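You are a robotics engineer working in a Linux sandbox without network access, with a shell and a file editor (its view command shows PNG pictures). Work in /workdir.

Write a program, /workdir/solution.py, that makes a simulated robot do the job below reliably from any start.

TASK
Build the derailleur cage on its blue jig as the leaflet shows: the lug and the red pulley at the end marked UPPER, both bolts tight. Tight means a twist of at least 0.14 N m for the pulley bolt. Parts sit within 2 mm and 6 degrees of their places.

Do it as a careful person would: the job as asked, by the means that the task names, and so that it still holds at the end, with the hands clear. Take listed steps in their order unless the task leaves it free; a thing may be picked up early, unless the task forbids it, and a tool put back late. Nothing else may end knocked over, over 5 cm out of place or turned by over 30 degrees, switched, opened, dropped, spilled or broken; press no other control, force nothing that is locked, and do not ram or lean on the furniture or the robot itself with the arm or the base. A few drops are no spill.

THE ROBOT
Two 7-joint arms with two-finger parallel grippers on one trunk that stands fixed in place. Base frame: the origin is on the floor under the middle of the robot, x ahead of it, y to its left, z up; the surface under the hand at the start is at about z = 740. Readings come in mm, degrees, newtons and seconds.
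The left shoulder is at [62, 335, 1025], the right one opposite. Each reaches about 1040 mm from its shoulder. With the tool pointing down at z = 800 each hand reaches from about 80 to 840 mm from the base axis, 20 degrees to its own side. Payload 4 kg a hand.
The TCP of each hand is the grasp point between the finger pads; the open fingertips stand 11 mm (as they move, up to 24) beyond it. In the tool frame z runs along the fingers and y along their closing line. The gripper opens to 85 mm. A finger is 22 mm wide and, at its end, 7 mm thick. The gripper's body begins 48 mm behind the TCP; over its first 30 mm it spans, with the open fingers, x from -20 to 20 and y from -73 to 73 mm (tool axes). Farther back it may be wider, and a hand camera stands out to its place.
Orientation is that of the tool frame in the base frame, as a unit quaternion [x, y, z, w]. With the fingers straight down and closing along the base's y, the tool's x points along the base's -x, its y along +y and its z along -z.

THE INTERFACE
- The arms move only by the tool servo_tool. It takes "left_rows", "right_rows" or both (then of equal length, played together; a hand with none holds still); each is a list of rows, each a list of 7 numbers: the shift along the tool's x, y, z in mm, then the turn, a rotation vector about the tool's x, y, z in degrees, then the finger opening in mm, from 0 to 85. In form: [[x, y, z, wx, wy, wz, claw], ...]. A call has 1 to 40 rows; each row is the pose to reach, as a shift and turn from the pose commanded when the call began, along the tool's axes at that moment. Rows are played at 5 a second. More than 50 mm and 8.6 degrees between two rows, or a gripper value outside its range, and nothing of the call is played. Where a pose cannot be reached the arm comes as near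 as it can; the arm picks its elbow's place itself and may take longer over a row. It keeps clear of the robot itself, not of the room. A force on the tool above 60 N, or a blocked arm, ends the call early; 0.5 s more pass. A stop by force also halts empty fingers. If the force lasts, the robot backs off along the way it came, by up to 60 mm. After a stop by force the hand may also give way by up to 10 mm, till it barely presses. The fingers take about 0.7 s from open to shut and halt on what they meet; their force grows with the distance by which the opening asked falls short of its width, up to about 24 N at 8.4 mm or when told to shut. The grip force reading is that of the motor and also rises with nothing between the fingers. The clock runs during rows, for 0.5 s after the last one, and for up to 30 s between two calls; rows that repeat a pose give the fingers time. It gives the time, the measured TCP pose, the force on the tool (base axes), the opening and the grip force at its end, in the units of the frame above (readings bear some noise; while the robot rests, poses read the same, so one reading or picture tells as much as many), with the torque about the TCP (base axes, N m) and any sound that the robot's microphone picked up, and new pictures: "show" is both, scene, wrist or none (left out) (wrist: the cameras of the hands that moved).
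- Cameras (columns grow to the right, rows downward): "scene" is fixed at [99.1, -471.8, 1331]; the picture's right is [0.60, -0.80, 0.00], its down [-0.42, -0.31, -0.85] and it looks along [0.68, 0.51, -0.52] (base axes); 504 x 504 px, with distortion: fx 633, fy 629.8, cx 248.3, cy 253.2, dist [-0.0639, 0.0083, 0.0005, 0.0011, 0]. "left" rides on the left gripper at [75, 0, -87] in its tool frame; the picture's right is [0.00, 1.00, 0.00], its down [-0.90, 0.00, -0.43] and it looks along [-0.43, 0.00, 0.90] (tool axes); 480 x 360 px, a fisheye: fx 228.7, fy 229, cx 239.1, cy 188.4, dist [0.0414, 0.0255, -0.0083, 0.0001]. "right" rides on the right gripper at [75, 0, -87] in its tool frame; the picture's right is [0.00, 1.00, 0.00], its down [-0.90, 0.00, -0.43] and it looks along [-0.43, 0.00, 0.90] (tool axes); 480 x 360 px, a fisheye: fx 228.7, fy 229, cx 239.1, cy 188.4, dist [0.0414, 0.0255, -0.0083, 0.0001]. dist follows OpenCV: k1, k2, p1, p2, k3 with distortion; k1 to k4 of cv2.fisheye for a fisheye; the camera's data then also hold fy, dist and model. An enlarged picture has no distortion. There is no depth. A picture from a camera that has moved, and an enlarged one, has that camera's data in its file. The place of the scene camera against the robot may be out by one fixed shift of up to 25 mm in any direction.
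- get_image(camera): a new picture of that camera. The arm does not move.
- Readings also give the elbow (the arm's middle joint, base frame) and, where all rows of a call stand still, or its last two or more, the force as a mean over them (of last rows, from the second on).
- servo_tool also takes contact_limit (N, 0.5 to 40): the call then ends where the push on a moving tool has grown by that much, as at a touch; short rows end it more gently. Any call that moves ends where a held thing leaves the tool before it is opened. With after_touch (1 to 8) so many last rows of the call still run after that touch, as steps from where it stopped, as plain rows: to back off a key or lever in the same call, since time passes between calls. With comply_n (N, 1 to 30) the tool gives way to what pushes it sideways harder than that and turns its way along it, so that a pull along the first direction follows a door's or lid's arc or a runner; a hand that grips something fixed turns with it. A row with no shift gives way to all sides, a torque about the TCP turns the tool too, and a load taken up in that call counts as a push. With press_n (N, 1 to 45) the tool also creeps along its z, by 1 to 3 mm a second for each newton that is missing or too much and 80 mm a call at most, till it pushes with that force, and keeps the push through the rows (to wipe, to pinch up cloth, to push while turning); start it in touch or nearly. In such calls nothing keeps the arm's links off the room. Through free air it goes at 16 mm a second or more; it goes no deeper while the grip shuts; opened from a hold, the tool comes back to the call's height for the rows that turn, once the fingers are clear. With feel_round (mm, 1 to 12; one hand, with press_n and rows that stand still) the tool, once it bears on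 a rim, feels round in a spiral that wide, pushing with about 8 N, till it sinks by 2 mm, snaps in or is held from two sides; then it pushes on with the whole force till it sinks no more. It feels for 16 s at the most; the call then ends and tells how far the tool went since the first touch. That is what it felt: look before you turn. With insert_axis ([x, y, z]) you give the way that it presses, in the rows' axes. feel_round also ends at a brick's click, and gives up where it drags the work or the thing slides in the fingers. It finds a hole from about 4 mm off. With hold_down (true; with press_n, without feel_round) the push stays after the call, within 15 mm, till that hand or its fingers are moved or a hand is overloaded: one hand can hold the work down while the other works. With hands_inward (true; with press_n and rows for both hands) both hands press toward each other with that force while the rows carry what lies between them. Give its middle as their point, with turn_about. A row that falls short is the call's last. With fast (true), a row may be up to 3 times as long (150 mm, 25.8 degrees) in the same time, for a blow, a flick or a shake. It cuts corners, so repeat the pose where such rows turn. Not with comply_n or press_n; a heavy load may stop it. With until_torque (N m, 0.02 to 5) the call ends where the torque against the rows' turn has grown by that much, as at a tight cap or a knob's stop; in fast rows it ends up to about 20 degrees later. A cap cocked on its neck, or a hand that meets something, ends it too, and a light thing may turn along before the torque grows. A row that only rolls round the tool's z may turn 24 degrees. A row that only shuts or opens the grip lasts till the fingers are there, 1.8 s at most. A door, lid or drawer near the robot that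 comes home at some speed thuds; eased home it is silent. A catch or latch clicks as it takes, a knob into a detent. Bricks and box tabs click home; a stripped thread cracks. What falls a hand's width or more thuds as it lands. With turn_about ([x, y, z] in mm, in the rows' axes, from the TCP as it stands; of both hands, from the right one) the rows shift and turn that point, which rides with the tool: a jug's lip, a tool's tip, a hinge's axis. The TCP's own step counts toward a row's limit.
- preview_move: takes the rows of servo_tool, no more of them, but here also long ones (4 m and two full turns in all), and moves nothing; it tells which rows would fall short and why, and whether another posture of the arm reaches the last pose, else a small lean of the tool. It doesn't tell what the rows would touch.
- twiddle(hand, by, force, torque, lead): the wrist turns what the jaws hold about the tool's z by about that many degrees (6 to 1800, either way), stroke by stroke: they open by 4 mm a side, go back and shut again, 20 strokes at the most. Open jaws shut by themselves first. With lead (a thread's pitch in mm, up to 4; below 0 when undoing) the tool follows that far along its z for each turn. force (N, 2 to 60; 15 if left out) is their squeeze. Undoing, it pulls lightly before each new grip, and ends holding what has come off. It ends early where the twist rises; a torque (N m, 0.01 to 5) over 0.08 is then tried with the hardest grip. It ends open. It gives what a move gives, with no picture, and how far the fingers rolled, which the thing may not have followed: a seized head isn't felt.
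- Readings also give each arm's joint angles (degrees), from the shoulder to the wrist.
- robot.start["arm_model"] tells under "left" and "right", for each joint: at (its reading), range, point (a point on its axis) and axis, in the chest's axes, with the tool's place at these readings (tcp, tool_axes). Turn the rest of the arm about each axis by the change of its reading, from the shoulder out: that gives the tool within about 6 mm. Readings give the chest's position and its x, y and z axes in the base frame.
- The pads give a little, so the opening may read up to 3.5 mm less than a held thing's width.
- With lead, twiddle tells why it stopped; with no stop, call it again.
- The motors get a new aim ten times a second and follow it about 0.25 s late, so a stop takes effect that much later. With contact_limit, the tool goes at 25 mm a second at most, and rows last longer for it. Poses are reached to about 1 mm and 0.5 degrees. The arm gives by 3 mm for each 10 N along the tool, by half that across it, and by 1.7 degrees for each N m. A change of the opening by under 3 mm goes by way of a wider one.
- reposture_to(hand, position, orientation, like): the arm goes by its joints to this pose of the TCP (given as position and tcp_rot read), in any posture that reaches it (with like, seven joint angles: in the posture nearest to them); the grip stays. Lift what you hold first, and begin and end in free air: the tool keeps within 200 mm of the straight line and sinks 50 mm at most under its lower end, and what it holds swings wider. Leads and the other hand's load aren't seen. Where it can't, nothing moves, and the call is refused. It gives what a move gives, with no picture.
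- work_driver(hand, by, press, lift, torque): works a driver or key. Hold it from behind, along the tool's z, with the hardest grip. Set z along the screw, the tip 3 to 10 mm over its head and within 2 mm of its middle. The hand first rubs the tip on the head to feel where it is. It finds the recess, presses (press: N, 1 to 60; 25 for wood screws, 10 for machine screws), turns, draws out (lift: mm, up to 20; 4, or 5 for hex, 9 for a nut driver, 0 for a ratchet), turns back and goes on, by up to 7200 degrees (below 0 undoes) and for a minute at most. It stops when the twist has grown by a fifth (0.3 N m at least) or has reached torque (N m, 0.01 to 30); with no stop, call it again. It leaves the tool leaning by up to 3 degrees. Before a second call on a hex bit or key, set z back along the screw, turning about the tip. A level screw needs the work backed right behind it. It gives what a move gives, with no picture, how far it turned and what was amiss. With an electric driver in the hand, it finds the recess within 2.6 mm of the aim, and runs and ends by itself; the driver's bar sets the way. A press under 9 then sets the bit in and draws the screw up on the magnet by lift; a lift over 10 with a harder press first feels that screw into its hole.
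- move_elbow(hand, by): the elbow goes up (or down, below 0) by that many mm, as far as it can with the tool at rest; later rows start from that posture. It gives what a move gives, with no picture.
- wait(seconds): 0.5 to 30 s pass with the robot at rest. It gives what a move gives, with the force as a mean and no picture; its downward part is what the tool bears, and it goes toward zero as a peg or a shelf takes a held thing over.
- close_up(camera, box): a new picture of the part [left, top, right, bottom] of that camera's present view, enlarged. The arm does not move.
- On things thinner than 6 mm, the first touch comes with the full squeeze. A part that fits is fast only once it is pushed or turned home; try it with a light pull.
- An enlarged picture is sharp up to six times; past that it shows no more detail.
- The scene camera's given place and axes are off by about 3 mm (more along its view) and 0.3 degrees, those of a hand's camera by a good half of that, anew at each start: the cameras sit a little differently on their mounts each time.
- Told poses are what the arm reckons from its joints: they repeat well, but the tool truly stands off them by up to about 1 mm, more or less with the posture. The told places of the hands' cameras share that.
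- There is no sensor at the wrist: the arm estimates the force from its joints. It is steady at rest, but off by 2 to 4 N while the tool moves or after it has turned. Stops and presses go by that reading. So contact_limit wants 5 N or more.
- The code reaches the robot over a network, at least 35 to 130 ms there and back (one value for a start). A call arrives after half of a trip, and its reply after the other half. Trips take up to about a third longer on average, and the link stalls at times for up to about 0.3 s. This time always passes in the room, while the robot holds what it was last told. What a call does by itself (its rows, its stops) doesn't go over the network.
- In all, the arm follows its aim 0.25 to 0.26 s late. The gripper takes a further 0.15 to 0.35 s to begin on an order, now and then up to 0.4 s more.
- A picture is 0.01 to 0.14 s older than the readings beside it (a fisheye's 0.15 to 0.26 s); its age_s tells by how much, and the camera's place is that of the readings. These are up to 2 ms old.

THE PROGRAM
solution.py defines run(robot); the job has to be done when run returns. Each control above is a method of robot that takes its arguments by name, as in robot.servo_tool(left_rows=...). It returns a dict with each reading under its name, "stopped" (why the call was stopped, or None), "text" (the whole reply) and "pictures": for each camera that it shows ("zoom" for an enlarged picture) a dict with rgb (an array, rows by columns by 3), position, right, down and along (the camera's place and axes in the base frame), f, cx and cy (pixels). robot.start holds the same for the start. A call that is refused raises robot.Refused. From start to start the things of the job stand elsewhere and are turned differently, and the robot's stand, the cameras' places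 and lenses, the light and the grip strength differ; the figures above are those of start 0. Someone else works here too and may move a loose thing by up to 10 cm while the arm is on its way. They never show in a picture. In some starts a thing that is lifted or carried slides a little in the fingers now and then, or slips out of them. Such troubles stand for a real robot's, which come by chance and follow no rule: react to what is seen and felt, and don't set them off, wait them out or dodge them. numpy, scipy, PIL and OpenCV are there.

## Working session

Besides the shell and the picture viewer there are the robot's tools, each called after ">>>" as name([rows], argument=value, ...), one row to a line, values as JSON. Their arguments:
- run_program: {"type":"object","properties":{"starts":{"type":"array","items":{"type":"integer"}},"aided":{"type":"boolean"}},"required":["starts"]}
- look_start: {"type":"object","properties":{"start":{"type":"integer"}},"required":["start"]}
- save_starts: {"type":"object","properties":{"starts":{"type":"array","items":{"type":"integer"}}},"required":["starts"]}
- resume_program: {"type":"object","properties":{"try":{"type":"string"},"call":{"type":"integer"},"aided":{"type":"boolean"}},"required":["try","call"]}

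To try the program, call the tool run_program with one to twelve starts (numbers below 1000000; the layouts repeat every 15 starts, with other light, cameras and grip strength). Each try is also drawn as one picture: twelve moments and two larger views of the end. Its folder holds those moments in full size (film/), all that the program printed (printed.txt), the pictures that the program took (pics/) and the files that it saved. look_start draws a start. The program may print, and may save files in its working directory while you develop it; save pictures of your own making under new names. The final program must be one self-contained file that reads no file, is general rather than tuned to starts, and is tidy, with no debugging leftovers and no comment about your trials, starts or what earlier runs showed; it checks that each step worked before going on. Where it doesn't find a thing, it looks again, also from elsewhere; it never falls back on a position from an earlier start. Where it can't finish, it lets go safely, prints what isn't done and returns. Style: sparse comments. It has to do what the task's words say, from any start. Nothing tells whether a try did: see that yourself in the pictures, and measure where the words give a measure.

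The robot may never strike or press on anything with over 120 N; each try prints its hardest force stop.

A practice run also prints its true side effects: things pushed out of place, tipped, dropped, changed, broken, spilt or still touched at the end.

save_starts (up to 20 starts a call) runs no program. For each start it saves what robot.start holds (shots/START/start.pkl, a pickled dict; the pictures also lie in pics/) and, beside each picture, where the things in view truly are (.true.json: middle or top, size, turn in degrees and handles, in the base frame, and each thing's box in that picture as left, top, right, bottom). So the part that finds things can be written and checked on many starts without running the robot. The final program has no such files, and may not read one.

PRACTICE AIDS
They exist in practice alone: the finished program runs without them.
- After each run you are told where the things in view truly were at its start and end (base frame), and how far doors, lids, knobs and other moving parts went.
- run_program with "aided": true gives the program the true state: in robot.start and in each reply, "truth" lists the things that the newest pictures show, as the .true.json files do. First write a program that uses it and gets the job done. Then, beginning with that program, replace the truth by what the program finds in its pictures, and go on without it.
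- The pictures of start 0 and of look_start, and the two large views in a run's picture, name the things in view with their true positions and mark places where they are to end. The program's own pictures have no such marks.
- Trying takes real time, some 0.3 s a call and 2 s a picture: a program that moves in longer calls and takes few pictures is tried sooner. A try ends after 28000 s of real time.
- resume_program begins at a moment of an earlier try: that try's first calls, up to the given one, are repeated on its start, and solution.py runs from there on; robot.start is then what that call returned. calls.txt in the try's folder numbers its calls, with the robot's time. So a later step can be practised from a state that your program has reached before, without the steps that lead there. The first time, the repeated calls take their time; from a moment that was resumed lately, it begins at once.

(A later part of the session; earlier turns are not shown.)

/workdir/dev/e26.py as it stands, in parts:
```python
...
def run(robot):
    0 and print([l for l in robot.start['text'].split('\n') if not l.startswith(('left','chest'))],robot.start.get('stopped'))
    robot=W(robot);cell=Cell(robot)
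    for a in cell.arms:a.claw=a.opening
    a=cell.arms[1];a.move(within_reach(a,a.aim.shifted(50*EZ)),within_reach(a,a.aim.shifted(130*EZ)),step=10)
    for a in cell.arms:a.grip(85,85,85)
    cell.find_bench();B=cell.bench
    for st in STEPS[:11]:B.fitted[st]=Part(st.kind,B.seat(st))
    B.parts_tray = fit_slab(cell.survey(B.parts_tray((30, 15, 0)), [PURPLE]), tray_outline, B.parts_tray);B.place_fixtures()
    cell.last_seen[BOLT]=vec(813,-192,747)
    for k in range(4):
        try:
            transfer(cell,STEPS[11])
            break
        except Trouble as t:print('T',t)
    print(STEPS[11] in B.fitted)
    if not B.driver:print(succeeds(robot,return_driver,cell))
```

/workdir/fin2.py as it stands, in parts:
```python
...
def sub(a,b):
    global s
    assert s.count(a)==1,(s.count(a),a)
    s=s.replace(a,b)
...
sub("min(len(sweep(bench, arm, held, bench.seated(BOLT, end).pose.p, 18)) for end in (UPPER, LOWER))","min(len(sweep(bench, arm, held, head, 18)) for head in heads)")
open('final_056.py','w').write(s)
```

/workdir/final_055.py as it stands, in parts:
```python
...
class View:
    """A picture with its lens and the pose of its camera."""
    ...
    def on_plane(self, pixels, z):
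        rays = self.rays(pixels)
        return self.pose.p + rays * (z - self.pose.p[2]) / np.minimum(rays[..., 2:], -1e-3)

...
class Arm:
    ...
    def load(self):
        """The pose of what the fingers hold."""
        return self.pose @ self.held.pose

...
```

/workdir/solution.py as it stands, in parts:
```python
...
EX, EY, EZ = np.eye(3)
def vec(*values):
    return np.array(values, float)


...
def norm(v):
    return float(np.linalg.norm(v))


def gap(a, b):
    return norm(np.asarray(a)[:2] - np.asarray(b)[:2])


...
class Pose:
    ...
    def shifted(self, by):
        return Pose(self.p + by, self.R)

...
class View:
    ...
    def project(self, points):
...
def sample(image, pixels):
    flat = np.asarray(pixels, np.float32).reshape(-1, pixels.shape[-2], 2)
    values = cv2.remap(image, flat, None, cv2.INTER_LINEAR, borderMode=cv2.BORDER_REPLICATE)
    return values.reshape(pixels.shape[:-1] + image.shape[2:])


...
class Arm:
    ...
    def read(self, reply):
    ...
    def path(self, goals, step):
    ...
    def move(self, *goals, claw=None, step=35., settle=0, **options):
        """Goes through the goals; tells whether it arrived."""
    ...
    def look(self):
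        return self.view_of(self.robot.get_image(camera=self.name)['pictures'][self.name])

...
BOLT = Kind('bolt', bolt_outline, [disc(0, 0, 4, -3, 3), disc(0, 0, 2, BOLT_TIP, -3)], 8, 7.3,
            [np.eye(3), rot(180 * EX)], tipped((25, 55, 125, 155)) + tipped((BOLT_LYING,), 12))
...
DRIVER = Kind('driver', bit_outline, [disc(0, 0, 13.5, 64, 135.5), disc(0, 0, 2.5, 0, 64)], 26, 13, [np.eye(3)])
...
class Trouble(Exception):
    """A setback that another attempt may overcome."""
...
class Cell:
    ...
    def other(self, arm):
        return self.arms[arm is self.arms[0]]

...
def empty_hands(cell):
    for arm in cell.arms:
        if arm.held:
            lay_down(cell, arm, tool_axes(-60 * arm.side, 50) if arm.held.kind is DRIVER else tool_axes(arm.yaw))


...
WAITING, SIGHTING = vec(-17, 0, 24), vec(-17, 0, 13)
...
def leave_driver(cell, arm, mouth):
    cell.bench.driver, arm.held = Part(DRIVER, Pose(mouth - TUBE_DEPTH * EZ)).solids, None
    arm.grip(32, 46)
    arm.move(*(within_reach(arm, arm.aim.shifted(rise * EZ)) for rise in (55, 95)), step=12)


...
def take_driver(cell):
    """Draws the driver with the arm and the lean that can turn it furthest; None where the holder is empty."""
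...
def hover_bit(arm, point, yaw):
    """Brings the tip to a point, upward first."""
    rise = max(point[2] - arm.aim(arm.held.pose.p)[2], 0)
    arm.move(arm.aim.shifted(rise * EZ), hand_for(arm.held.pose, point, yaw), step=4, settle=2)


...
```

```bash
cd /workdir && cp final_055.py solution.py; cat $(ls -td runs/*/ | head -1)printed.txt | cut -c1-300
```

```text
> make_room
> take_driver
< take_driver [('r', array([ 748.7, -232.1,  912.7]), 25.3)] [('bolt', array([ 824.7, -282. ,  744.5]), -78)]
> lay_down
< lay_down [('r', array([330.9,  70.4, 946.9]), 85.1)] [('bolt', array([ 824.7, -282. ,  744.5]), -78)]
< make_room [('r', array([330.9,  70.4, 946.9]), 85.1)] [('bolt', array([ 824.7, -282. ,  744.5]), -78)]
T the bolt lay where the fingers could not take it
> pick
< pick [('r', array([ 822.7, -281.2,  796.9]), 30.0)] [('bolt', array([ 824.1, -282.2,  744.5]), -80)]
T the fingers missed the bolt
T the bolt is not where it was seen
> pick
< pick [('r', array([ 834.4, -280.7,  796.9]), 8.0)] []
> lay_down
< lay_down [('r', array([486.4,  40.6, 929.2]), 85.1)] [('bolt', array([538.5, -19.4, 744.5]), 80)]
False
> return_driver
> take_driver
< take_driver [('r', array([ 767. , -253. ,  928.5]), 46.4)] [('bolt', array([538.5, -19.4, 744.5]), 80)]
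> pick_up_driver
> pick
< pick [('r', array([608. , -88. , 797.7]), 25.3)] [('bolt', array([538.5, -19.4, 744.5]), 80)]
< pick_up_driver [('r', array([608. , -88. , 797.7]), 25.3)] [('bolt', array([538.5, -19.4, 744.5]), 80)]
< return_driver [('l', array([620.2,  90. , 997.7]), 0.0), ('r', array([ 790.9, -217.9,  942.7]), 46.0)] [('bolt', array([538.5, -19.4, 744.5]), 80)]
True
```

```bash
cd /workdir && python - <<'EOF'
import cv2,glob,json,numpy as np
from final_055 import *
np.set_printoptions(precision=1,suppress=True)
f=sorted(glob.glob('runs/057_start134/pics/*_zoom.png'))[-10:]
ims=[]
for x in f:
    j=json.load(open(x[:-3]+'json'));im=cv2.imread(x);j['rgb']=im;v=View(j)
    print(x[-12:],v.pose.p,v.on_plane(v.size/2,800))
    im=cv2.resize(im,(300,300));cv2.putText(im,x[-12:-9],(4,18),0,.6,(0,255,255),2);ims.append(im)
cv2.imwrite('o.png',np.vstack([np.hstack(ims[:5]),np.hstack(ims[5:])]))
EOF
tail -32 runs/057_start134/calls.txt | awk '{printf "%s:%s:%s ", $1,$2,substr($4,1,5)}'
```

```text
571_zoom.png [ 517.9   40.9 1040. ] [431.7  94.7 800. ]
572_zoom.png [ 517.9   40.9 1040. ] [536.   92.9 800. ]
573_zoom.png [ 517.9   40.9 1040. ] [639.8  95.9 800. ]
581_zoom.png [ 468.7  -34.  1040.5] [546.3 -13.6 800. ]
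583_zoom.png [ 468.2  106.1 1039.4] [554.1 -34.5 800. ]
585_zoom.png [ 609.1 -215.3  856.6] [ 591.9 -146.9  800. ]
587_zoom.png [ 552.8 -181.9  832. ] [ 578.3 -142.2  800. ]
602_zoom.png [ 671.9   81.9 1099.6] [ 870.2 -272.7  800. ]
604_zoom.png [ 671.9   81.9 1099.5] [ 865.  -265.3  800. ]
609_zoom.png [ 671.9   81.9 1099.6] [ 864.4 -264.7  800. ]
532:868.8:close 533:870.8:servo 534:870.9:close 535:872.0:servo 536:874.0:servo 537:875.4:servo 538:876.9:servo 539:881.8:servo 540:886.0:servo 541:887.4:servo 542:888.4:servo 543:889.2:servo 544:890.2:servo 545:891.0:servo 546:892.0:servo 547:892.7:servo 548:894.1:servo 549:894.2:close 550:898.9:servo 551:899.0:close 552:900.1:servo 553:905.9:servo 554:907.7:servo 555:907.8:close 556:909.0:servo 557:913.6:servo 558:915.1:servo 559:919.1:servo 560:920.1:servo 561:922.9:servo 562:924.6:servo 563:927.0:servo 
```

View /workdir/o.png

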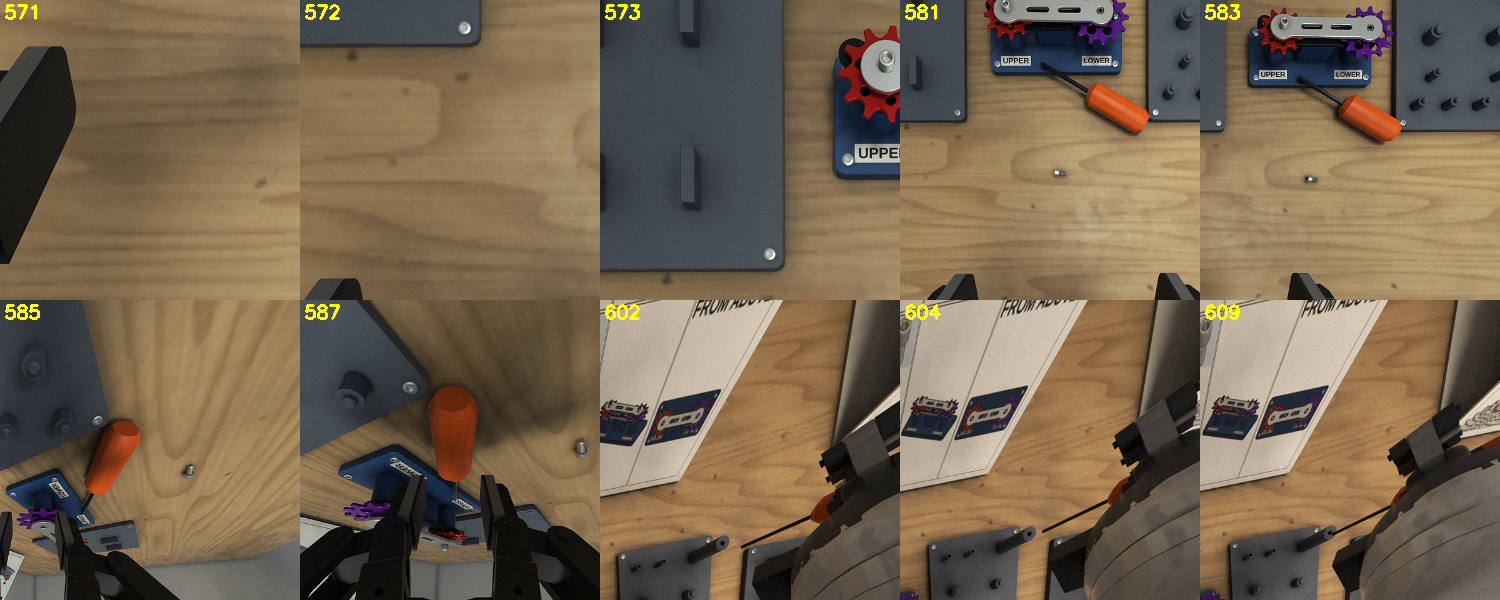

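View /workdir/runs/057_start134/film.png

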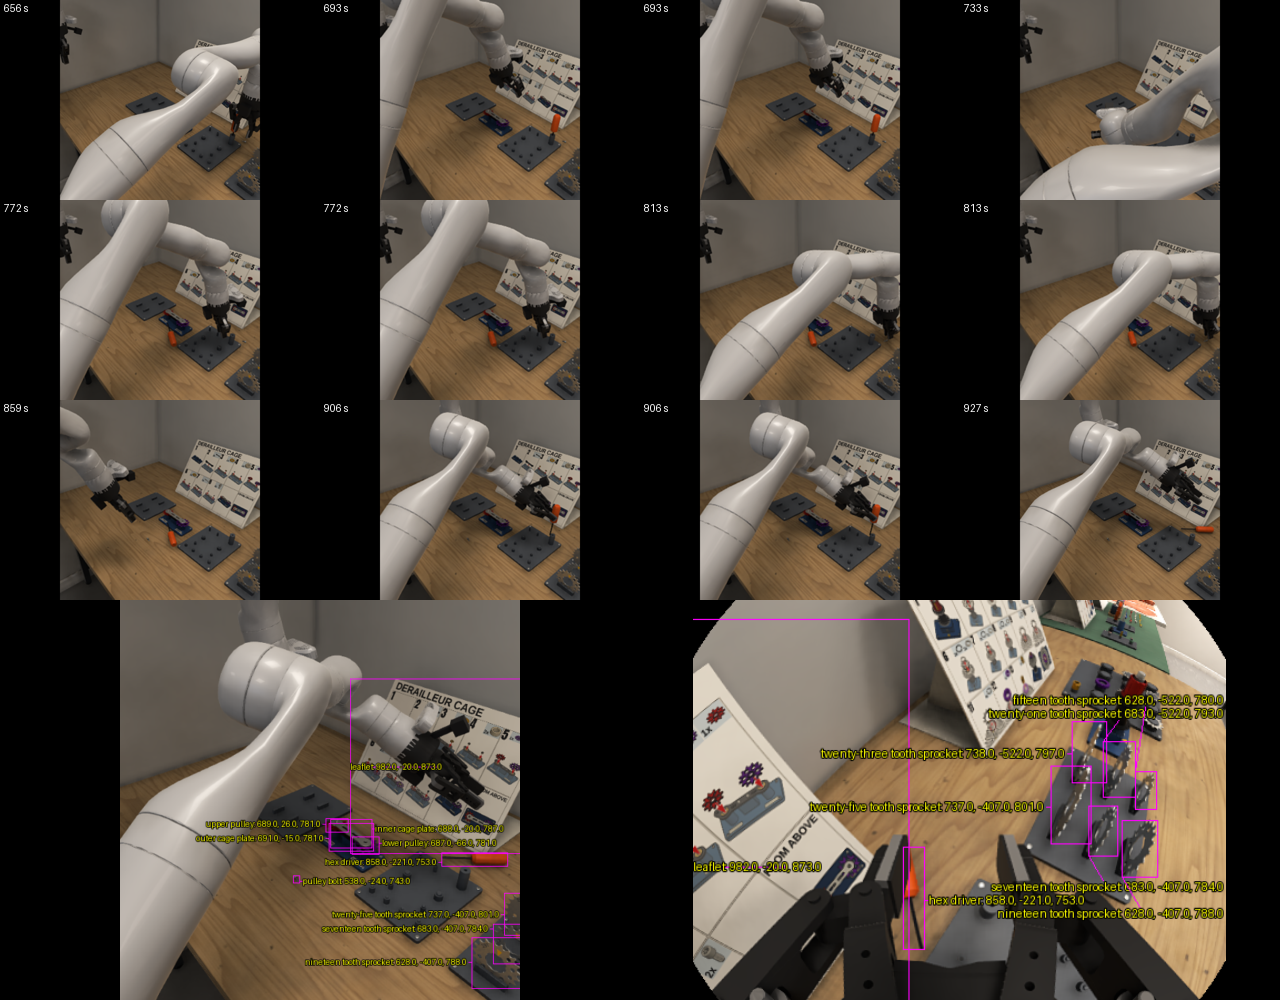

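```bash
cd /workdir && python - <<'EOF'
s=open('fin2.py').read()
s=s.replace("open('final_056.py','w')",r'''sub("""def sight_bit(arm""","""def can_watch(watcher, point):
    return norm(watcher.pose.p - point) < 340


def sight_bit(arm""")
sub("""        guess, pivot = arm.load, arm.pose.R[:, 1]
""","""        if not can_watch(watcher, opening):
            return
        guess, pivot = arm.load, arm.pose.R[:, 1]
""")
sub("""def return_driver(cell):""","""def is_sheathed(arm):
    \"\"\"Feels whether the bit has a wall on both sides.\"\"\"
    middle, free = arm.aim, []
    for way in (-14, 14):
        free.append(arm.move(middle.shifted(way * middle.R[:, 1]), step=2, contact_limit=6))
        arm.move(middle, step=4)
    return not any(free)


def sees_driver_standing(arm, mouth):
    view = arm.look()
    red, green, _ = sample(view.rgb, view.project(mouth + np.outer(np.arange(45, 86, 5), EZ))).T + 1.
    return (red / green).max() > 1.7


def return_driver(cell):""")
sub("""        raise Trouble('the driver jams in its holder')
    leave_driver(cell, arm, mouth)
""","""        raise Trouble('the driver jams in its holder')
    if not can_watch(cell.other(arm), mouth) and not is_sheathed(arm):
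        hover_bit(arm, mouth + WAITING, yaw)
        raise Trouble('the driver has missed its holder')
    leave_driver(cell, arm, mouth)
    if not sees_driver_standing(arm, mouth):
        cell.last_seen[DRIVER] = mouth
        raise Trouble('the driver is not seen to stand in its holder')
""")
open('final_056.py','w')''')
open('fin2.py','w').write(s)
s=open('dev/e26.py').read()
a=s.index("    cell.last_seen[BOLT]");b=s.index("    if not B.driver")
s=s[:a]+"    take_driver(cell);empty_hands(cell)\n"+s[b:]
s+='''
def _w2(n):
    f=globals()[n]
    def g(*a,**k):
        r=f(*a,**k);print(n,r,a[0].pose.p,a[0].held and a[0].load.p,flush=True);return r
    globals()[n]=g
for _n in 'is_sheathed sees_driver_standing probe can_watch'.split():_w2(_n)
'''
open('dev/e27.py','w').write(s)
EOF
python fin2.py && cat final_056.py dev/e27.py > solution.py && python -m py_compile solution.py; python - <<'EOF'
import json,glob,os,time
from final_056 import *
J={0:(688,-20),1:(588,30),2:(588,-20),3:(688,130),4:(638,30),5:(638,30),7:(638,30),11:(638,30),6:(638,-20),8:(688,30),12:(688,30),9:(688,-70),10:(638,130),13:(688,80),14:(688,-20)}
o=[]
for r in sorted(glob.glob('runs/05[135]_start*')+glob.glob('runs/049_start*')):
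    s=int(r.split('start')[1]);m=vec(*J[s%15],793.5)+(80,-233,0)
    fs=[f for f in sorted(glob.glob(r+'/pics/*_right.json')) if '000_' not in f]
    if not fs:continue
    j=json.load(open(fs[0]));j['rgb']=cv2.imread(fs[0][:-4]+'png')[...,::-1].copy();v=View(j)
    q=lambda m:(lambda c:(c[0]/c[1]).max())(sample(v.rgb,v.project(m+np.outer(np.arange(45,86,5),EZ))).T+1.)
    o.append((round(q(m),2),round(q(m+(0,-30,0)),2)))
print(sorted(float(a) for a,b in o)[:8],sorted(float(b) for a,b in o)[-8:],len(o))
for r in sorted(glob.glob('runs/055_start*')):
    t=[os.path.getmtime(f) for f in glob.glob(r+'/pics/*')+[r+'/film.png']];print(r[-3:],time.strftime('%H:%M',time.gmtime(min(t))),time.strftime('%H:%M',time.gmtime(max(t))),end=' | ')
EOF
```

```text
[2.58, 2.66, 2.67, 2.7, 2.71, 2.71, 2.72, 2.73] [1.36, 1.36, 1.38, 1.39, 1.39, 1.39, 1.41, 1.42] 48
124 00:00 00:00 | 125 00:00 00:00 | 126 00:00 00:00 | 127 00:00 00:00 | 128 00:00 00:00 | 129 00:00 00:00 | 130 00:00 00:00 | 133 00:00 00:00 | 134 00:00 00:00 | 135 00:00 00:00 | 137 00:00 00:00 | 138 00:00 00:00 | 
```

>>> resume_program(try="055_start134", call=368, aided=false)

```text
start 134: the program ran to its end; ended at 799 s after 67 calls; force stops 0; side effects: none; picture: runs/058_start134/film.png
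truly, at the start (base frame, mm): outer cage plate middle [651.0, 163.0, 767.0], turned -90.0 degrees; inner cage plate middle [719.0, 168.0, 756.0], turned -90.0 degrees; upper pulley middle [708.0, -165.0, 762.0], turned -90.0 degrees; pulley bush middle [660.0, -165.0, 762.0], turned -90.0 degrees; dust shield middle [626.0, -148.0, 761.0], turned -90.0 degrees; dust shield middle [626.0, -224.0, 761.0], turned -90.0 degrees; lower pulley middle [708.0, -243.0, 762.0], turned -90.0 degrees; pulley bush middle [660.0, -245.0, 762.0], turned -90.0 degrees; dust shield middle [626.0, -186.0, 761.0], turned -90.0 degrees; dust shield middle [626.0, -262.0, 761.0], turned -90.0 degrees; pulley bolt middle [847.0, -60.0, 747.0], turned -59.0 degrees; pulley bolt middle [813.0, -192.0, 747.0], turned -132.0 degrees; nineteen tooth sprocket middle [628.0, -407.0, 788.0], turned 90.0 degrees; seventeen tooth sprocket middle [683.0, -407.0, 784.0], turned 90.0 degrees; fifteen tooth sprocket middle [628.0, -522.0, 780.0], turned 90.0 degrees; twenty-five tooth sprocket middle [737.0, -407.0, 801.0], turned 90.0 degrees
truly, at the end (base frame, mm): outer cage plate middle [691.0, -15.0, 781.0], turned -91.0 degrees; inner cage plate middle [688.0, -20.0, 787.0], turned 89.0 degrees; upper pulley middle [689.0, 26.0, 781.0], turned -50.0 degrees; lower pulley middle [687.0, -66.0, 781.0], turned 27.0 degrees; pulley bolt middle [825.0, -279.0, 743.0], turned 49.0 degrees; hex driver middle [768.0, -253.0, 815.0], turned -141.0 degrees; twenty-five tooth sprocket middle [737.0, -407.0, 801.0], turned 90.0 degrees; leaflet middle [982.0, -20.0, 873.0], turned -90.0 degrees; seventeen tooth sprocket middle [683.0, -407.0, 784.0], turned 90.0 degrees; nineteen tooth sprocket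 middle [628.0, -407.0, 788.0], turned 90.0 degrees; twenty-three tooth sprocket middle [738.0, -522.0, 797.0], turned 90.0 degrees; twenty-one tooth sprocket middle [683.0, -522.0, 793.0], turned 90.0 degrees; fifteen tooth sprocket middle [628.0, -522.0, 780.0], turned 90.0 degrees
> take_driver
< take_driver [('r', array([ 748.1, -231.1,  911.7]), 25.3)] []
> lay_down
< lay_down [('r', array([437.7, 104.8, 928.8]), 85.1)] [('driver', array([588.6,  -7.9, 754.2]), -106)]
> return_driver
> take_driver
< take_driver [('r', array([ 766.9, -251.9,  928.5]), 46.0)] [('driver', array([588.6,  -7.9, 754.2]), -106)]
> pick_up_driver
> pick
< pick [('r', array([587.4, -21.5, 798.3]), 25.6)] []
< pick_up_driver [('r', array([587.4, -21.5, 798.3]), 25.6)] []
can_watch True [762.9 -41.2 895.9] None
probe 0.357679645101598 [ 748.5 -241.1  895.4] [ 760.6 -253.8  793.1]
can_watch True [762.9 -41.2 895.9] None
probe 14.212963572986155 [ 756.6 -242.8  881.2] [ 768.4 -253.8  779.3]
can_watch True [762.9 -41.2 895.9] None
sees_driver_standing True [ 756.4 -243.1  945.7] None
< return_driver [('l', array([762.9, -41.2, 895.9]), 0.0), ('r', array([ 756.4, -243.1,  945.7]), 46.4)] []
True
```

```bash
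cd /workdir && cp final_055.py solution.py; cat $(ls -td runs/*/ | head -1)printed.txt | cut -c1-200 | head -60
```

```text
> take_driver
< take_driver [('r', array([ 748.1, -231.1,  911.7]), 25.3)] []
> lay_down
< lay_down [('r', array([437.7, 104.8, 928.8]), 85.1)] [('driver', array([588.6,  -7.9, 754.2]), -106)]
> return_driver
> take_driver
< take_driver [('r', array([ 766.9, -251.9,  928.5]), 46.0)] [('driver', array([588.6,  -7.9, 754.2]), -106)]
> pick_up_driver
> pick
< pick [('r', array([587.4, -21.5, 798.3]), 25.6)] []
< pick_up_driver [('r', array([587.4, -21.5, 798.3]), 25.6)] []
can_watch True [762.9 -41.2 895.9] None
probe 0.357679645101598 [ 748.5 -241.1  895.4] [ 760.6 -253.8  793.1]
can_watch True [762.9 -41.2 895.9] None
probe 14.212963572986155 [ 756.6 -242.8  881.2] [ 768.4 -253.8  779.3]
can_watch True [762.9 -41.2 895.9] None
sees_driver_standing True [ 756.4 -243.1  945.7] None
< return_driver [('l', array([762.9, -41.2, 895.9]), 0.0), ('r', array([ 756.4, -243.1,  945.7]), 46.4)] []
True
```

```bash
cd /workdir && sed -i 's/max() > 1.7/max() > 1.9/' fin2.py && python fin2.py && cp final_056.py solution.py && python -m py_compile solution.py && python chk.py; awk 'length>120{print FILENAME": "FNR}' solution.py; diff final_055.py solution.py | grep -c '^>'
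```

```text
undefined top self
unused local head_face {'eye'}
unused local tube_outline {'eye'}
unused local post_mouth {'eye'}
attrs unused set()
73
```

>>> run_program(starts=[131,132,136,144,149,153], aided=false)

```text
start 131: the program ran to its end; ended at 1215 s after 691 calls; force stops 0; side effects: none; picture: runs/059_start131/film.png
truly, at the start (base frame, mm): outer cage plate middle [601.0, 214.0, 767.0], turned -90.0 degrees; inner cage plate middle [679.0, 216.0, 761.0], turned -97.0 degrees; upper pulley middle [658.0, -115.0, 762.0], turned -90.0 degrees; pulley bush middle [609.0, -130.0, 750.0], turned -88.0 degrees; dust shield middle [576.0, -98.0, 761.0], turned -90.0 degrees; dust shield middle [576.0, -174.0, 761.0], turned -90.0 degrees; lower pulley middle [658.0, -193.0, 762.0], turned -90.0 degrees; pulley bush middle [709.0, -159.0, 750.0], turned -68.0 degrees; dust shield middle [576.0, -136.0, 761.0], turned -90.0 degrees; dust shield middle [576.0, -212.0, 761.0], turned -90.0 degrees; pulley bolt middle [725.0, -72.0, 747.0], turned -72.0 degrees; pulley bolt middle [798.0, -165.0, 747.0], turned 172.0 degrees; nineteen tooth sprocket middle [578.0, -356.0, 788.0], turned 90.0 degrees; hex driver middle [718.0, -203.0, 815.0], turned -90.0 degrees; seventeen tooth sprocket middle [633.0, -356.0, 784.0], turned 90.0 degrees; twenty-five tooth sprocket middle [687.0, -357.0, 801.0], turned 90.0 degrees
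truly, at the end (base frame, mm): outer cage plate middle [641.0, 35.0, 781.0], turned -89.0 degrees; inner cage plate middle [637.0, 30.0, 787.0], turned -89.0 degrees; upper pulley middle [637.0, 76.0, 781.0], turned -67.0 degrees; dust shield middle [637.0, 76.0, 785.0], turned 48.0 degrees; dust shield middle [639.0, -16.0, 778.0], turned -71.0 degrees; lower pulley middle [639.0, -16.0, 781.0], turned 28.0 degrees; pulley bush middle [639.0, -16.0, 781.0], turned 85.0 degrees; dust shield middle [639.0, -16.0, 785.0], turned -75.0 degrees; dust shield middle [637.0, 76.0, 778.0], turned -72.0 degrees; pulley bolt middle [639.0, -16.0, 787.0], turned -120.0 degrees; pulley bolt middle [637.0, 76.0, 787.0], turned -111.0 degrees; fifteen tooth sprocket middle [578.0, -472.0, 780.0], turned 90.0 degrees; nineteen tooth sprocket middle [578.0, -356.0, 788.0], turned 90.0 degrees; twenty-one tooth sprocket middle [633.0, -472.0, 793.0], turned 90.0 degrees; seventeen tooth sprocket middle [633.0, -356.0, 784.0], turned 90.0 degrees; twenty-three tooth sprocket middle [688.0, -472.0, 797.0], turned 90.0 degrees
Setback: the dust shield is no longer in the fingers.
Setback: the fingers missed the dust shield.
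The cage is built and both bolts are tight.

start 132: the program ran to its end; ended at 977 s after 483 calls; force stops 0; side effects: none; picture: runs/059_start132/film.png
truly, at the start (base frame, mm): outer cage plate middle [651.0, 214.0, 767.0], turned -90.0 degrees; inner cage plate middle [749.0, 215.0, 761.0], turned -99.0 degrees; upper pulley middle [708.0, -115.0, 762.0], turned -90.0 degrees; pulley bush middle [660.0, -115.0, 762.0], turned -90.0 degrees; dust shield middle [626.0, -98.0, 761.0], turned -90.0 degrees; dust shield middle [626.0, -174.0, 761.0], turned -90.0 degrees; lower pulley middle [708.0, -193.0, 762.0], turned -90.0 degrees; pulley bush middle [660.0, -195.0, 762.0], turned -90.0 degrees; dust shield middle [626.0, -136.0, 761.0], turned -90.0 degrees; dust shield middle [626.0, -212.0, 761.0], turned -90.0 degrees; pulley bolt middle [809.0, -24.0, 747.0], turned -154.0 degrees; nineteen tooth sprocket middle [628.0, -356.0, 788.0], turned 90.0 degrees; seventeen tooth sprocket middle [683.0, -356.0, 784.0], turned 90.0 degrees; fifteen tooth sprocket middle [628.0, -472.0, 780.0], turned 90.0 degrees; hex driver middle [768.0, -203.0, 815.0], turned -90.0 degrees; twenty-five tooth sprocket middle [737.0, -357.0, 801.0], turned 90.0 degrees
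truly, at the end (base frame, mm): outer cage plate middle [691.0, 35.0, 781.0], turned -90.0 degrees; inner cage plate middle [688.0, 31.0, 787.0], turned -90.0 degrees; upper pulley middle [687.0, 76.0, 781.0], turned -66.0 degrees; pulley bush middle [687.0, 76.0, 781.0], turned -88.0 degrees; dust shield middle [687.0, 76.0, 778.0], turned -88.0 degrees; dust shield middle [687.0, 76.0, 785.0], turned -72.0 degrees; lower pulley middle [689.0, -15.0, 781.0], turned 27.0 degrees; pulley bush middle [688.0, -15.0, 781.0], turned -91.0 degrees; dust shield middle [688.0, -15.0, 778.0], turned -75.0 degrees; dust shield middle [688.0, -16.0, 785.0], turned -74.0 degrees; pulley bolt middle [688.0, 77.0, 787.0], turned -153.0 degrees; pulley bolt middle [688.0, -15.0, 787.0], turned 44.0 degrees; fifteen tooth sprocket middle [628.0, -472.0, 780.0], turned 90.0 degrees; nineteen tooth sprocket middle [628.0, -356.0, 788.0], turned 90.0 degrees; twenty-one tooth sprocket middle [683.0, -472.0, 793.0], turned 90.0 degrees; seventeen tooth sprocket middle [683.0, -356.0, 784.0], turned 90.0 degrees
The cage is built and both bolts are tight.

start 136: the program ran to its end; ended at 1008 s after 528 calls; force stops 0; side effects: none; picture: runs/059_start136/film.png
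truly, at the start (base frame, mm): outer cage plate middle [551.0, 214.0, 767.0], turned -90.0 degrees; inner cage plate middle [619.0, 219.0, 756.0], turned -90.0 degrees; upper pulley middle [608.0, -115.0, 762.0], turned -90.0 degrees; pulley bush middle [560.0, -115.0, 762.0], turned -90.0 degrees; dust shield middle [526.0, -98.0, 761.0], turned -90.0 degrees; dust shield middle [526.0, -174.0, 761.0], turned -90.0 degrees; lower pulley middle [608.0, -193.0, 762.0], turned -90.0 degrees; pulley bush middle [560.0, -195.0, 762.0], turned -90.0 degrees; dust shield middle [526.0, -136.0, 761.0], turned -90.0 degrees; dust shield middle [527.0, -225.0, 755.0], turned -94.0 degrees; pulley bolt middle [745.0, -89.0, 747.0], turned -63.0 degrees; pulley bolt middle [764.0, -131.0, 747.0], turned 150.0 degrees; hex driver middle [668.0, -203.0, 815.0], turned -90.0 degrees; nineteen tooth sprocket middle [528.0, -356.0, 788.0], turned 90.0 degrees; seventeen tooth sprocket middle [583.0, -356.0, 784.0], turned 90.0 degrees; twenty-five tooth sprocket middle [637.0, -357.0, 801.0], turned 90.0 degrees
truly, at the end (base frame, mm): outer cage plate middle [591.0, 35.0, 781.0], turned -91.0 degrees; inner cage plate middle [588.0, 31.0, 787.0], turned -91.0 degrees; upper pulley middle [588.0, 76.0, 781.0], turned -64.0 degrees; pulley bush middle [588.0, 76.0, 781.0], turned -77.0 degrees; dust shield middle [588.0, 76.0, 778.0], turned -77.0 degrees; dust shield middle [587.0, -16.0, 778.0], turned -73.0 degrees; lower pulley middle [588.0, -15.0, 781.0], turned 30.0 degrees; pulley bush middle [588.0, -15.0, 781.0], turned -91.0 degrees; dust shield middle [588.0, 76.0, 785.0], turned -77.0 degrees; pulley bolt middle [588.0, 76.0, 787.0], turned -62.0 degrees;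 pulley bolt middle [587.0, -16.0, 787.0], turned 178.0 degrees; fifteen tooth sprocket middle [528.0, -472.0, 780.0], turned 90.0 degrees; nineteen tooth sprocket middle [528.0, -356.0, 788.0], turned 90.0 degrees; twenty-one tooth sprocket middle [583.0, -472.0, 793.0], turned 90.0 degrees; seventeen tooth sprocket middle [583.0, -356.0, 784.0], turned 90.0 degrees; twenty-three tooth sprocket middle [638.0, -472.0, 797.0], turned 90.0 degrees
The cage is built and both bolts are tight.

start 144: the program ran to its end; ended at 992 s after 486 calls; force stops 0; side effects: none; picture: runs/059_start144/film.png
truly, at the start (base frame, mm): outer cage plate middle [651.0, 114.0, 767.0], turned -90.0 degrees; inner cage plate middle [738.0, 114.0, 761.0], turned -92.0 degrees; upper pulley middle [708.0, -215.0, 762.0], turned -90.0 degrees; pulley bush middle [660.0, -215.0, 762.0], turned -90.0 degrees; dust shield middle [626.0, -198.0, 761.0], turned -90.0 degrees; dust shield middle [626.0, -274.0, 761.0], turned -90.0 degrees; lower pulley middle [708.0, -293.0, 762.0], turned -90.0 degrees; pulley bush middle [660.0, -295.0, 762.0], turned -90.0 degrees; dust shield middle [626.0, -236.0, 761.0], turned -90.0 degrees; dust shield middle [626.0, -312.0, 761.0], turned -90.0 degrees; pulley bolt middle [758.0, -219.0, 755.0], turned -91.0 degrees; nineteen tooth sprocket middle [628.0, -456.0, 788.0], turned 90.0 degrees; seventeen tooth sprocket middle [683.0, -456.0, 784.0], turned 90.0 degrees; fifteen tooth sprocket middle [628.0, -572.0, 780.0], turned 90.0 degrees; twenty-five tooth sprocket middle [737.0, -457.0, 801.0], turned 90.0 degrees; twenty-one tooth sprocket middle [683.0, -572.0, 793.0], turned 90.0 degrees
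truly, at the end (base frame, mm): outer cage plate middle [691.0, -65.0, 781.0], turned -91.0 degrees; inner cage plate middle [688.0, -70.0, 787.0], turned -91.0 degrees; upper pulley middle [689.0, -24.0, 781.0], turned -50.0 degrees; pulley bush middle [689.0, -24.0, 781.0], turned -75.0 degrees; dust shield middle [689.0, -24.0, 778.0], turned -75.0 degrees; dust shield middle [689.0, -24.0, 785.0], turned -61.0 degrees; lower pulley middle [688.0, -116.0, 781.0], turned 13.0 degrees; pulley bush middle [688.0, -116.0, 781.0], turned -108.0 degrees; dust shield middle [688.0, -116.0, 785.0], turned -91.0 degrees; dust shield middle [688.0, -116.0, 778.0], turned -77.0 degrees; pulley bolt middle [689.0, -24.0, 787.0], turned -141.0 degrees; pulley bolt middle [688.0, -116.0, 787.0], turned -76.0 degrees; fifteen tooth sprocket middle [628.0, -572.0, 780.0], turned 90.0 degrees; nineteen tooth sprocket middle [628.0, -456.0, 788.0], turned 90.0 degrees; twenty-one tooth sprocket middle [683.0, -572.0, 793.0], turned 90.0 degrees; seventeen tooth sprocket middle [683.0, -456.0, 784.0], turned 90.0 degrees
The cage is built and both bolts are tight.

start 149: the program ran to its end; ended at 1041 s after 511 calls; force stops 0; side effects: none; picture: runs/059_start149/film.png
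truly, at the start (base frame, mm): outer cage plate middle [651.0, 164.0, 767.0], turned -90.0 degrees; inner cage plate middle [719.0, 169.0, 756.0], turned -90.0 degrees; upper pulley middle [708.0, -165.0, 762.0], turned -90.0 degrees; pulley bush middle [660.0, -165.0, 762.0], turned -90.0 degrees; dust shield middle [626.0, -148.0, 761.0], turned -90.0 degrees; dust shield middle [626.0, -224.0, 761.0], turned -90.0 degrees; lower pulley middle [708.0, -243.0, 762.0], turned -90.0 degrees; pulley bush middle [660.0, -245.0, 762.0], turned -90.0 degrees; dust shield middle [626.0, -186.0, 761.0], turned -90.0 degrees; dust shield middle [626.0, -262.0, 761.0], turned -90.0 degrees; pulley bolt middle [847.0, -60.0, 747.0], turned -59.0 degrees; pulley bolt middle [813.0, -192.0, 747.0], turned -131.0 degrees; nineteen tooth sprocket middle [628.0, -406.0, 788.0], turned 90.0 degrees; seventeen tooth sprocket middle [683.0, -406.0, 784.0], turned 90.0 degrees; hex driver middle [768.0, -253.0, 815.0], turned -90.0 degrees; twenty-five tooth sprocket middle [737.0, -407.0, 801.0], turned 90.0 degrees
truly, at the end (base frame, mm): outer cage plate middle [691.0, -15.0, 781.0], turned -91.0 degrees; inner cage plate middle [688.0, -20.0, 787.0], turned -91.0 degrees; upper pulley middle [689.0, 26.0, 781.0], turned -50.0 degrees; pulley bush middle [689.0, 26.0, 781.0], turned -73.0 degrees; dust shield middle [688.0, -66.0, 778.0], turned -74.0 degrees; dust shield middle [689.0, 26.0, 785.0], turned -73.0 degrees; lower pulley middle [687.0, -66.0, 781.0], turned 15.0 degrees; pulley bush middle [688.0, -66.0, 781.0], turned -91.0 degrees; dust shield middle [689.0, 26.0, 778.0], turned -73.0 degrees; dust shield middle [687.0, -65.0, 785.0], turned -59.0 degrees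; pulley bolt middle [689.0, 27.0, 787.0], turned -45.0 degrees; pulley bolt middle [687.0, -65.0, 787.0], turned -83.0 degrees; fifteen tooth sprocket middle [628.0, -522.0, 780.0], turned 90.0 degrees; nineteen tooth sprocket middle [628.0, -406.0, 788.0], turned 90.0 degrees; twenty-one tooth sprocket middle [683.0, -522.0, 793.0], turned 90.0 degrees; seventeen tooth sprocket middle [683.0, -406.0, 784.0], turned 90.0 degrees
Setback: the inner plate is not where it was seen.
The cage is built and both bolts are tight.

start 153: the program ran to its end; ended at 956 s after 501 calls; force stops 0; side effects: none; picture: runs/059_start153/film.png
truly, at the start (base frame, mm): outer cage plate middle [651.0, 314.0, 767.0], turned -90.0 degrees; inner cage plate middle [730.0, 314.0, 761.0], turned -94.0 degrees; upper pulley middle [708.0, -15.0, 762.0], turned -90.0 degrees; pulley bush middle [660.0, -15.0, 762.0], turned -90.0 degrees; dust shield middle [626.0, 2.0, 761.0], turned -90.0 degrees; dust shield middle [626.0, -74.0, 761.0], turned -90.0 degrees; lower pulley middle [708.0, -93.0, 762.0], turned -90.0 degrees; pulley bush middle [660.0, -95.0, 762.0], turned -90.0 degrees; dust shield middle [626.0, -36.0, 761.0], turned -90.0 degrees; dust shield middle [626.0, -112.0, 761.0], turned -90.0 degrees; pulley bolt middle [840.0, 62.0, 747.0], turned -108.0 degrees; nineteen tooth sprocket middle [628.0, -256.0, 788.0], turned 90.0 degrees; seventeen tooth sprocket middle [683.0, -256.0, 784.0], turned 90.0 degrees; fifteen tooth sprocket middle [628.0, -372.0, 780.0], turned 90.0 degrees; hex driver middle [768.0, -103.0, 815.0], turned -90.0 degrees; twenty-five tooth sprocket middle [737.0, -257.0, 801.0], turned 90.0 degrees
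truly, at the end (base frame, mm): outer cage plate middle [691.0, 135.0, 781.0], turned -91.0 degrees; inner cage plate middle [688.0, 130.0, 787.0], turned 89.0 degrees; upper pulley middle [689.0, 176.0, 781.0], turned -19.0 degrees; lower pulley middle [687.0, 84.0, 781.0], turned -72.0 degrees; pulley bolt middle [689.0, 176.0, 787.0], turned -95.0 degrees; pulley bolt middle [687.0, 84.0, 787.0], turned 54.0 degrees; fifteen tooth sprocket middle [628.0, -372.0, 780.0], turned 90.0 degrees; nineteen tooth sprocket middle [628.0, -256.0, 788.0], turned 90.0 degrees; twenty-one tooth sprocket middle [683.0, -372.0, 793.0], turned 90.0 degrees; seventeen tooth sprocket middle [683.0, -256.0, 784.0], turned 90.0 degrees; twenty-three tooth sprocket middle [738.0, -372.0, 797.0], turned 90.0 degrees; twenty-five tooth sprocket middle [737.0, -257.0, 801.0], turned 90.0 degrees; thirteen tooth sprocket middle [606.0, -640.0, 765.0], turned -99.0 degrees
The cage is built and both bolts are tight.
```

```bash
cd /workdir && cmp solution.py final_056.py && echo same; python - <<'EOF'
import cv2,glob,json,numpy as np
from final_056 import *
ims=[]
for x in sorted(glob.glob('runs/059_start153/pics/*_zoom.png')):
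    j=json.load(open(x[:-3]+'json'));im=cv2.imread(x);j['rgb']=im;v=View(j);p=v.on_plane(v.size/2,782)
    if min(gap(p,(688,176)),gap(p,(688,84)))<14 and 50<int(x[-12:-9])<275:
        im=cv2.resize(im,(170,170));cv2.putText(im,x[-12:-9]+'UL'[int(p[1]<130)],(4,18),0,.6,(0,255,255),2);ims.append(im)
ims=(ims+[0*ims[0]]*27)[:27]
cv2.imwrite('o.png',np.vstack([np.hstack(ims[i:i+9]) for i in (0,9,18)]))
EOF
```

```text
same
```

View /workdir/o.png

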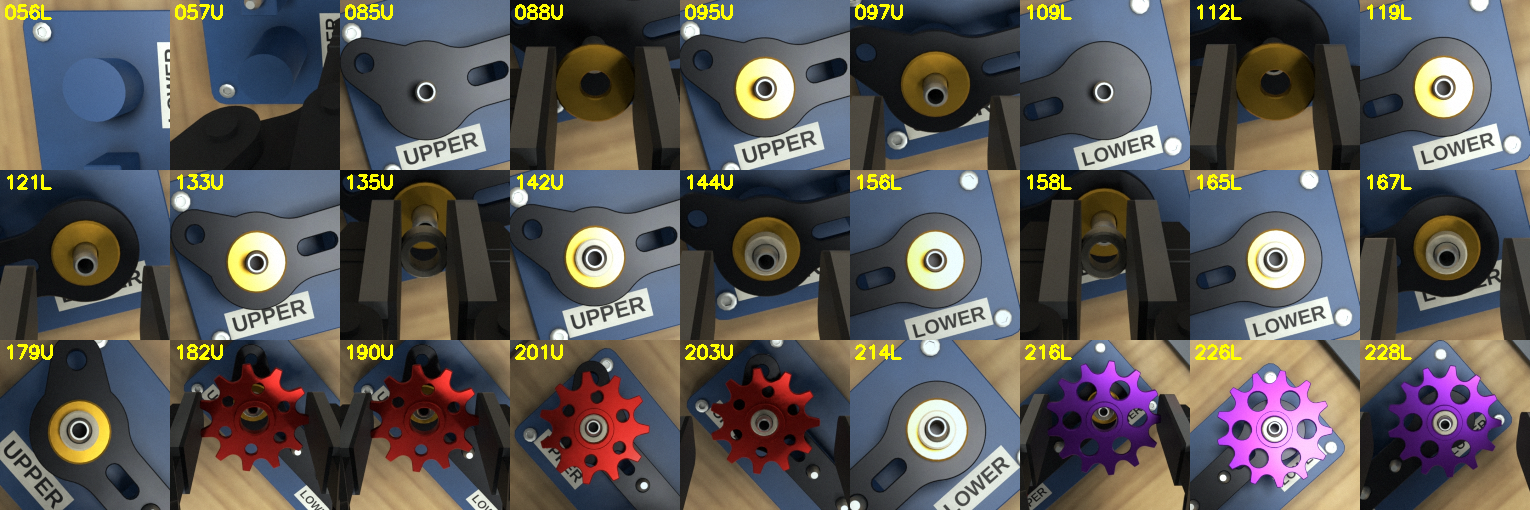

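```bash
cd /workdir && python - <<'EOF'
import cv2,glob,json,numpy as np
from final_056 import *
ims=[]
for x in sorted(glob.glob('runs/059_start153/pics/*_zoom.png')):
    j=json.load(open(x[:-3]+'json'));im=cv2.imread(x);j['rgb']=im;v=View(j);p=v.on_plane(v.size/2,782)
    if min(gap(p,(688,176)),gap(p,(688,84)),gap(p,(688,130)))<14 and 229<int(x[-12:-9])<340:
        im=cv2.resize(im,(170,170));cv2.putText(im,x[-12:-9]+'UL'[int(p[1]<130)],(4,18),0,.6,(0,255,255),2);ims.append(im)
ims=(ims+[0*ims[0]]*18)[:18]
cv2.imwrite('o.png',np.vstack([np.hstack(ims[i:i+9]) for i in (0,9)]))
EOF
```

```text
(no output)
```

View /workdir/o.png

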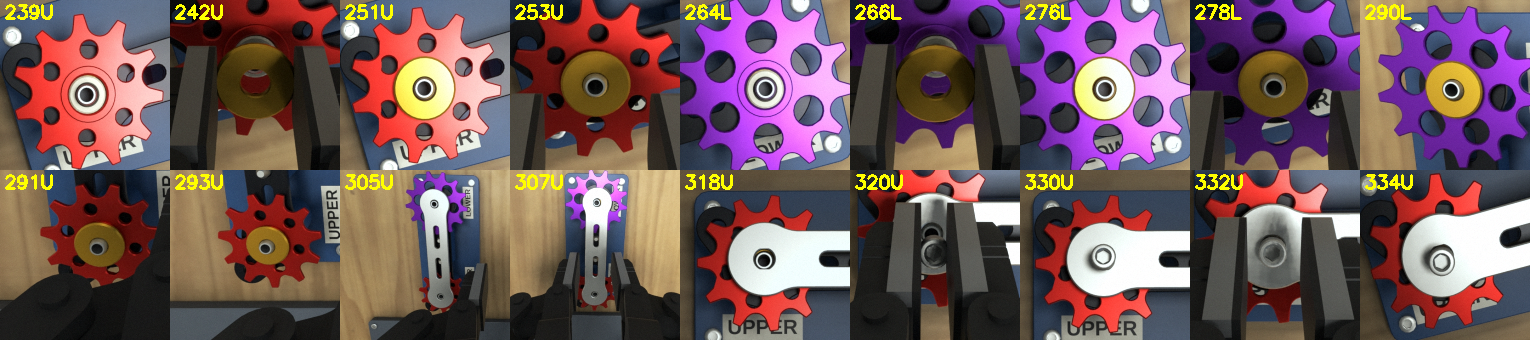

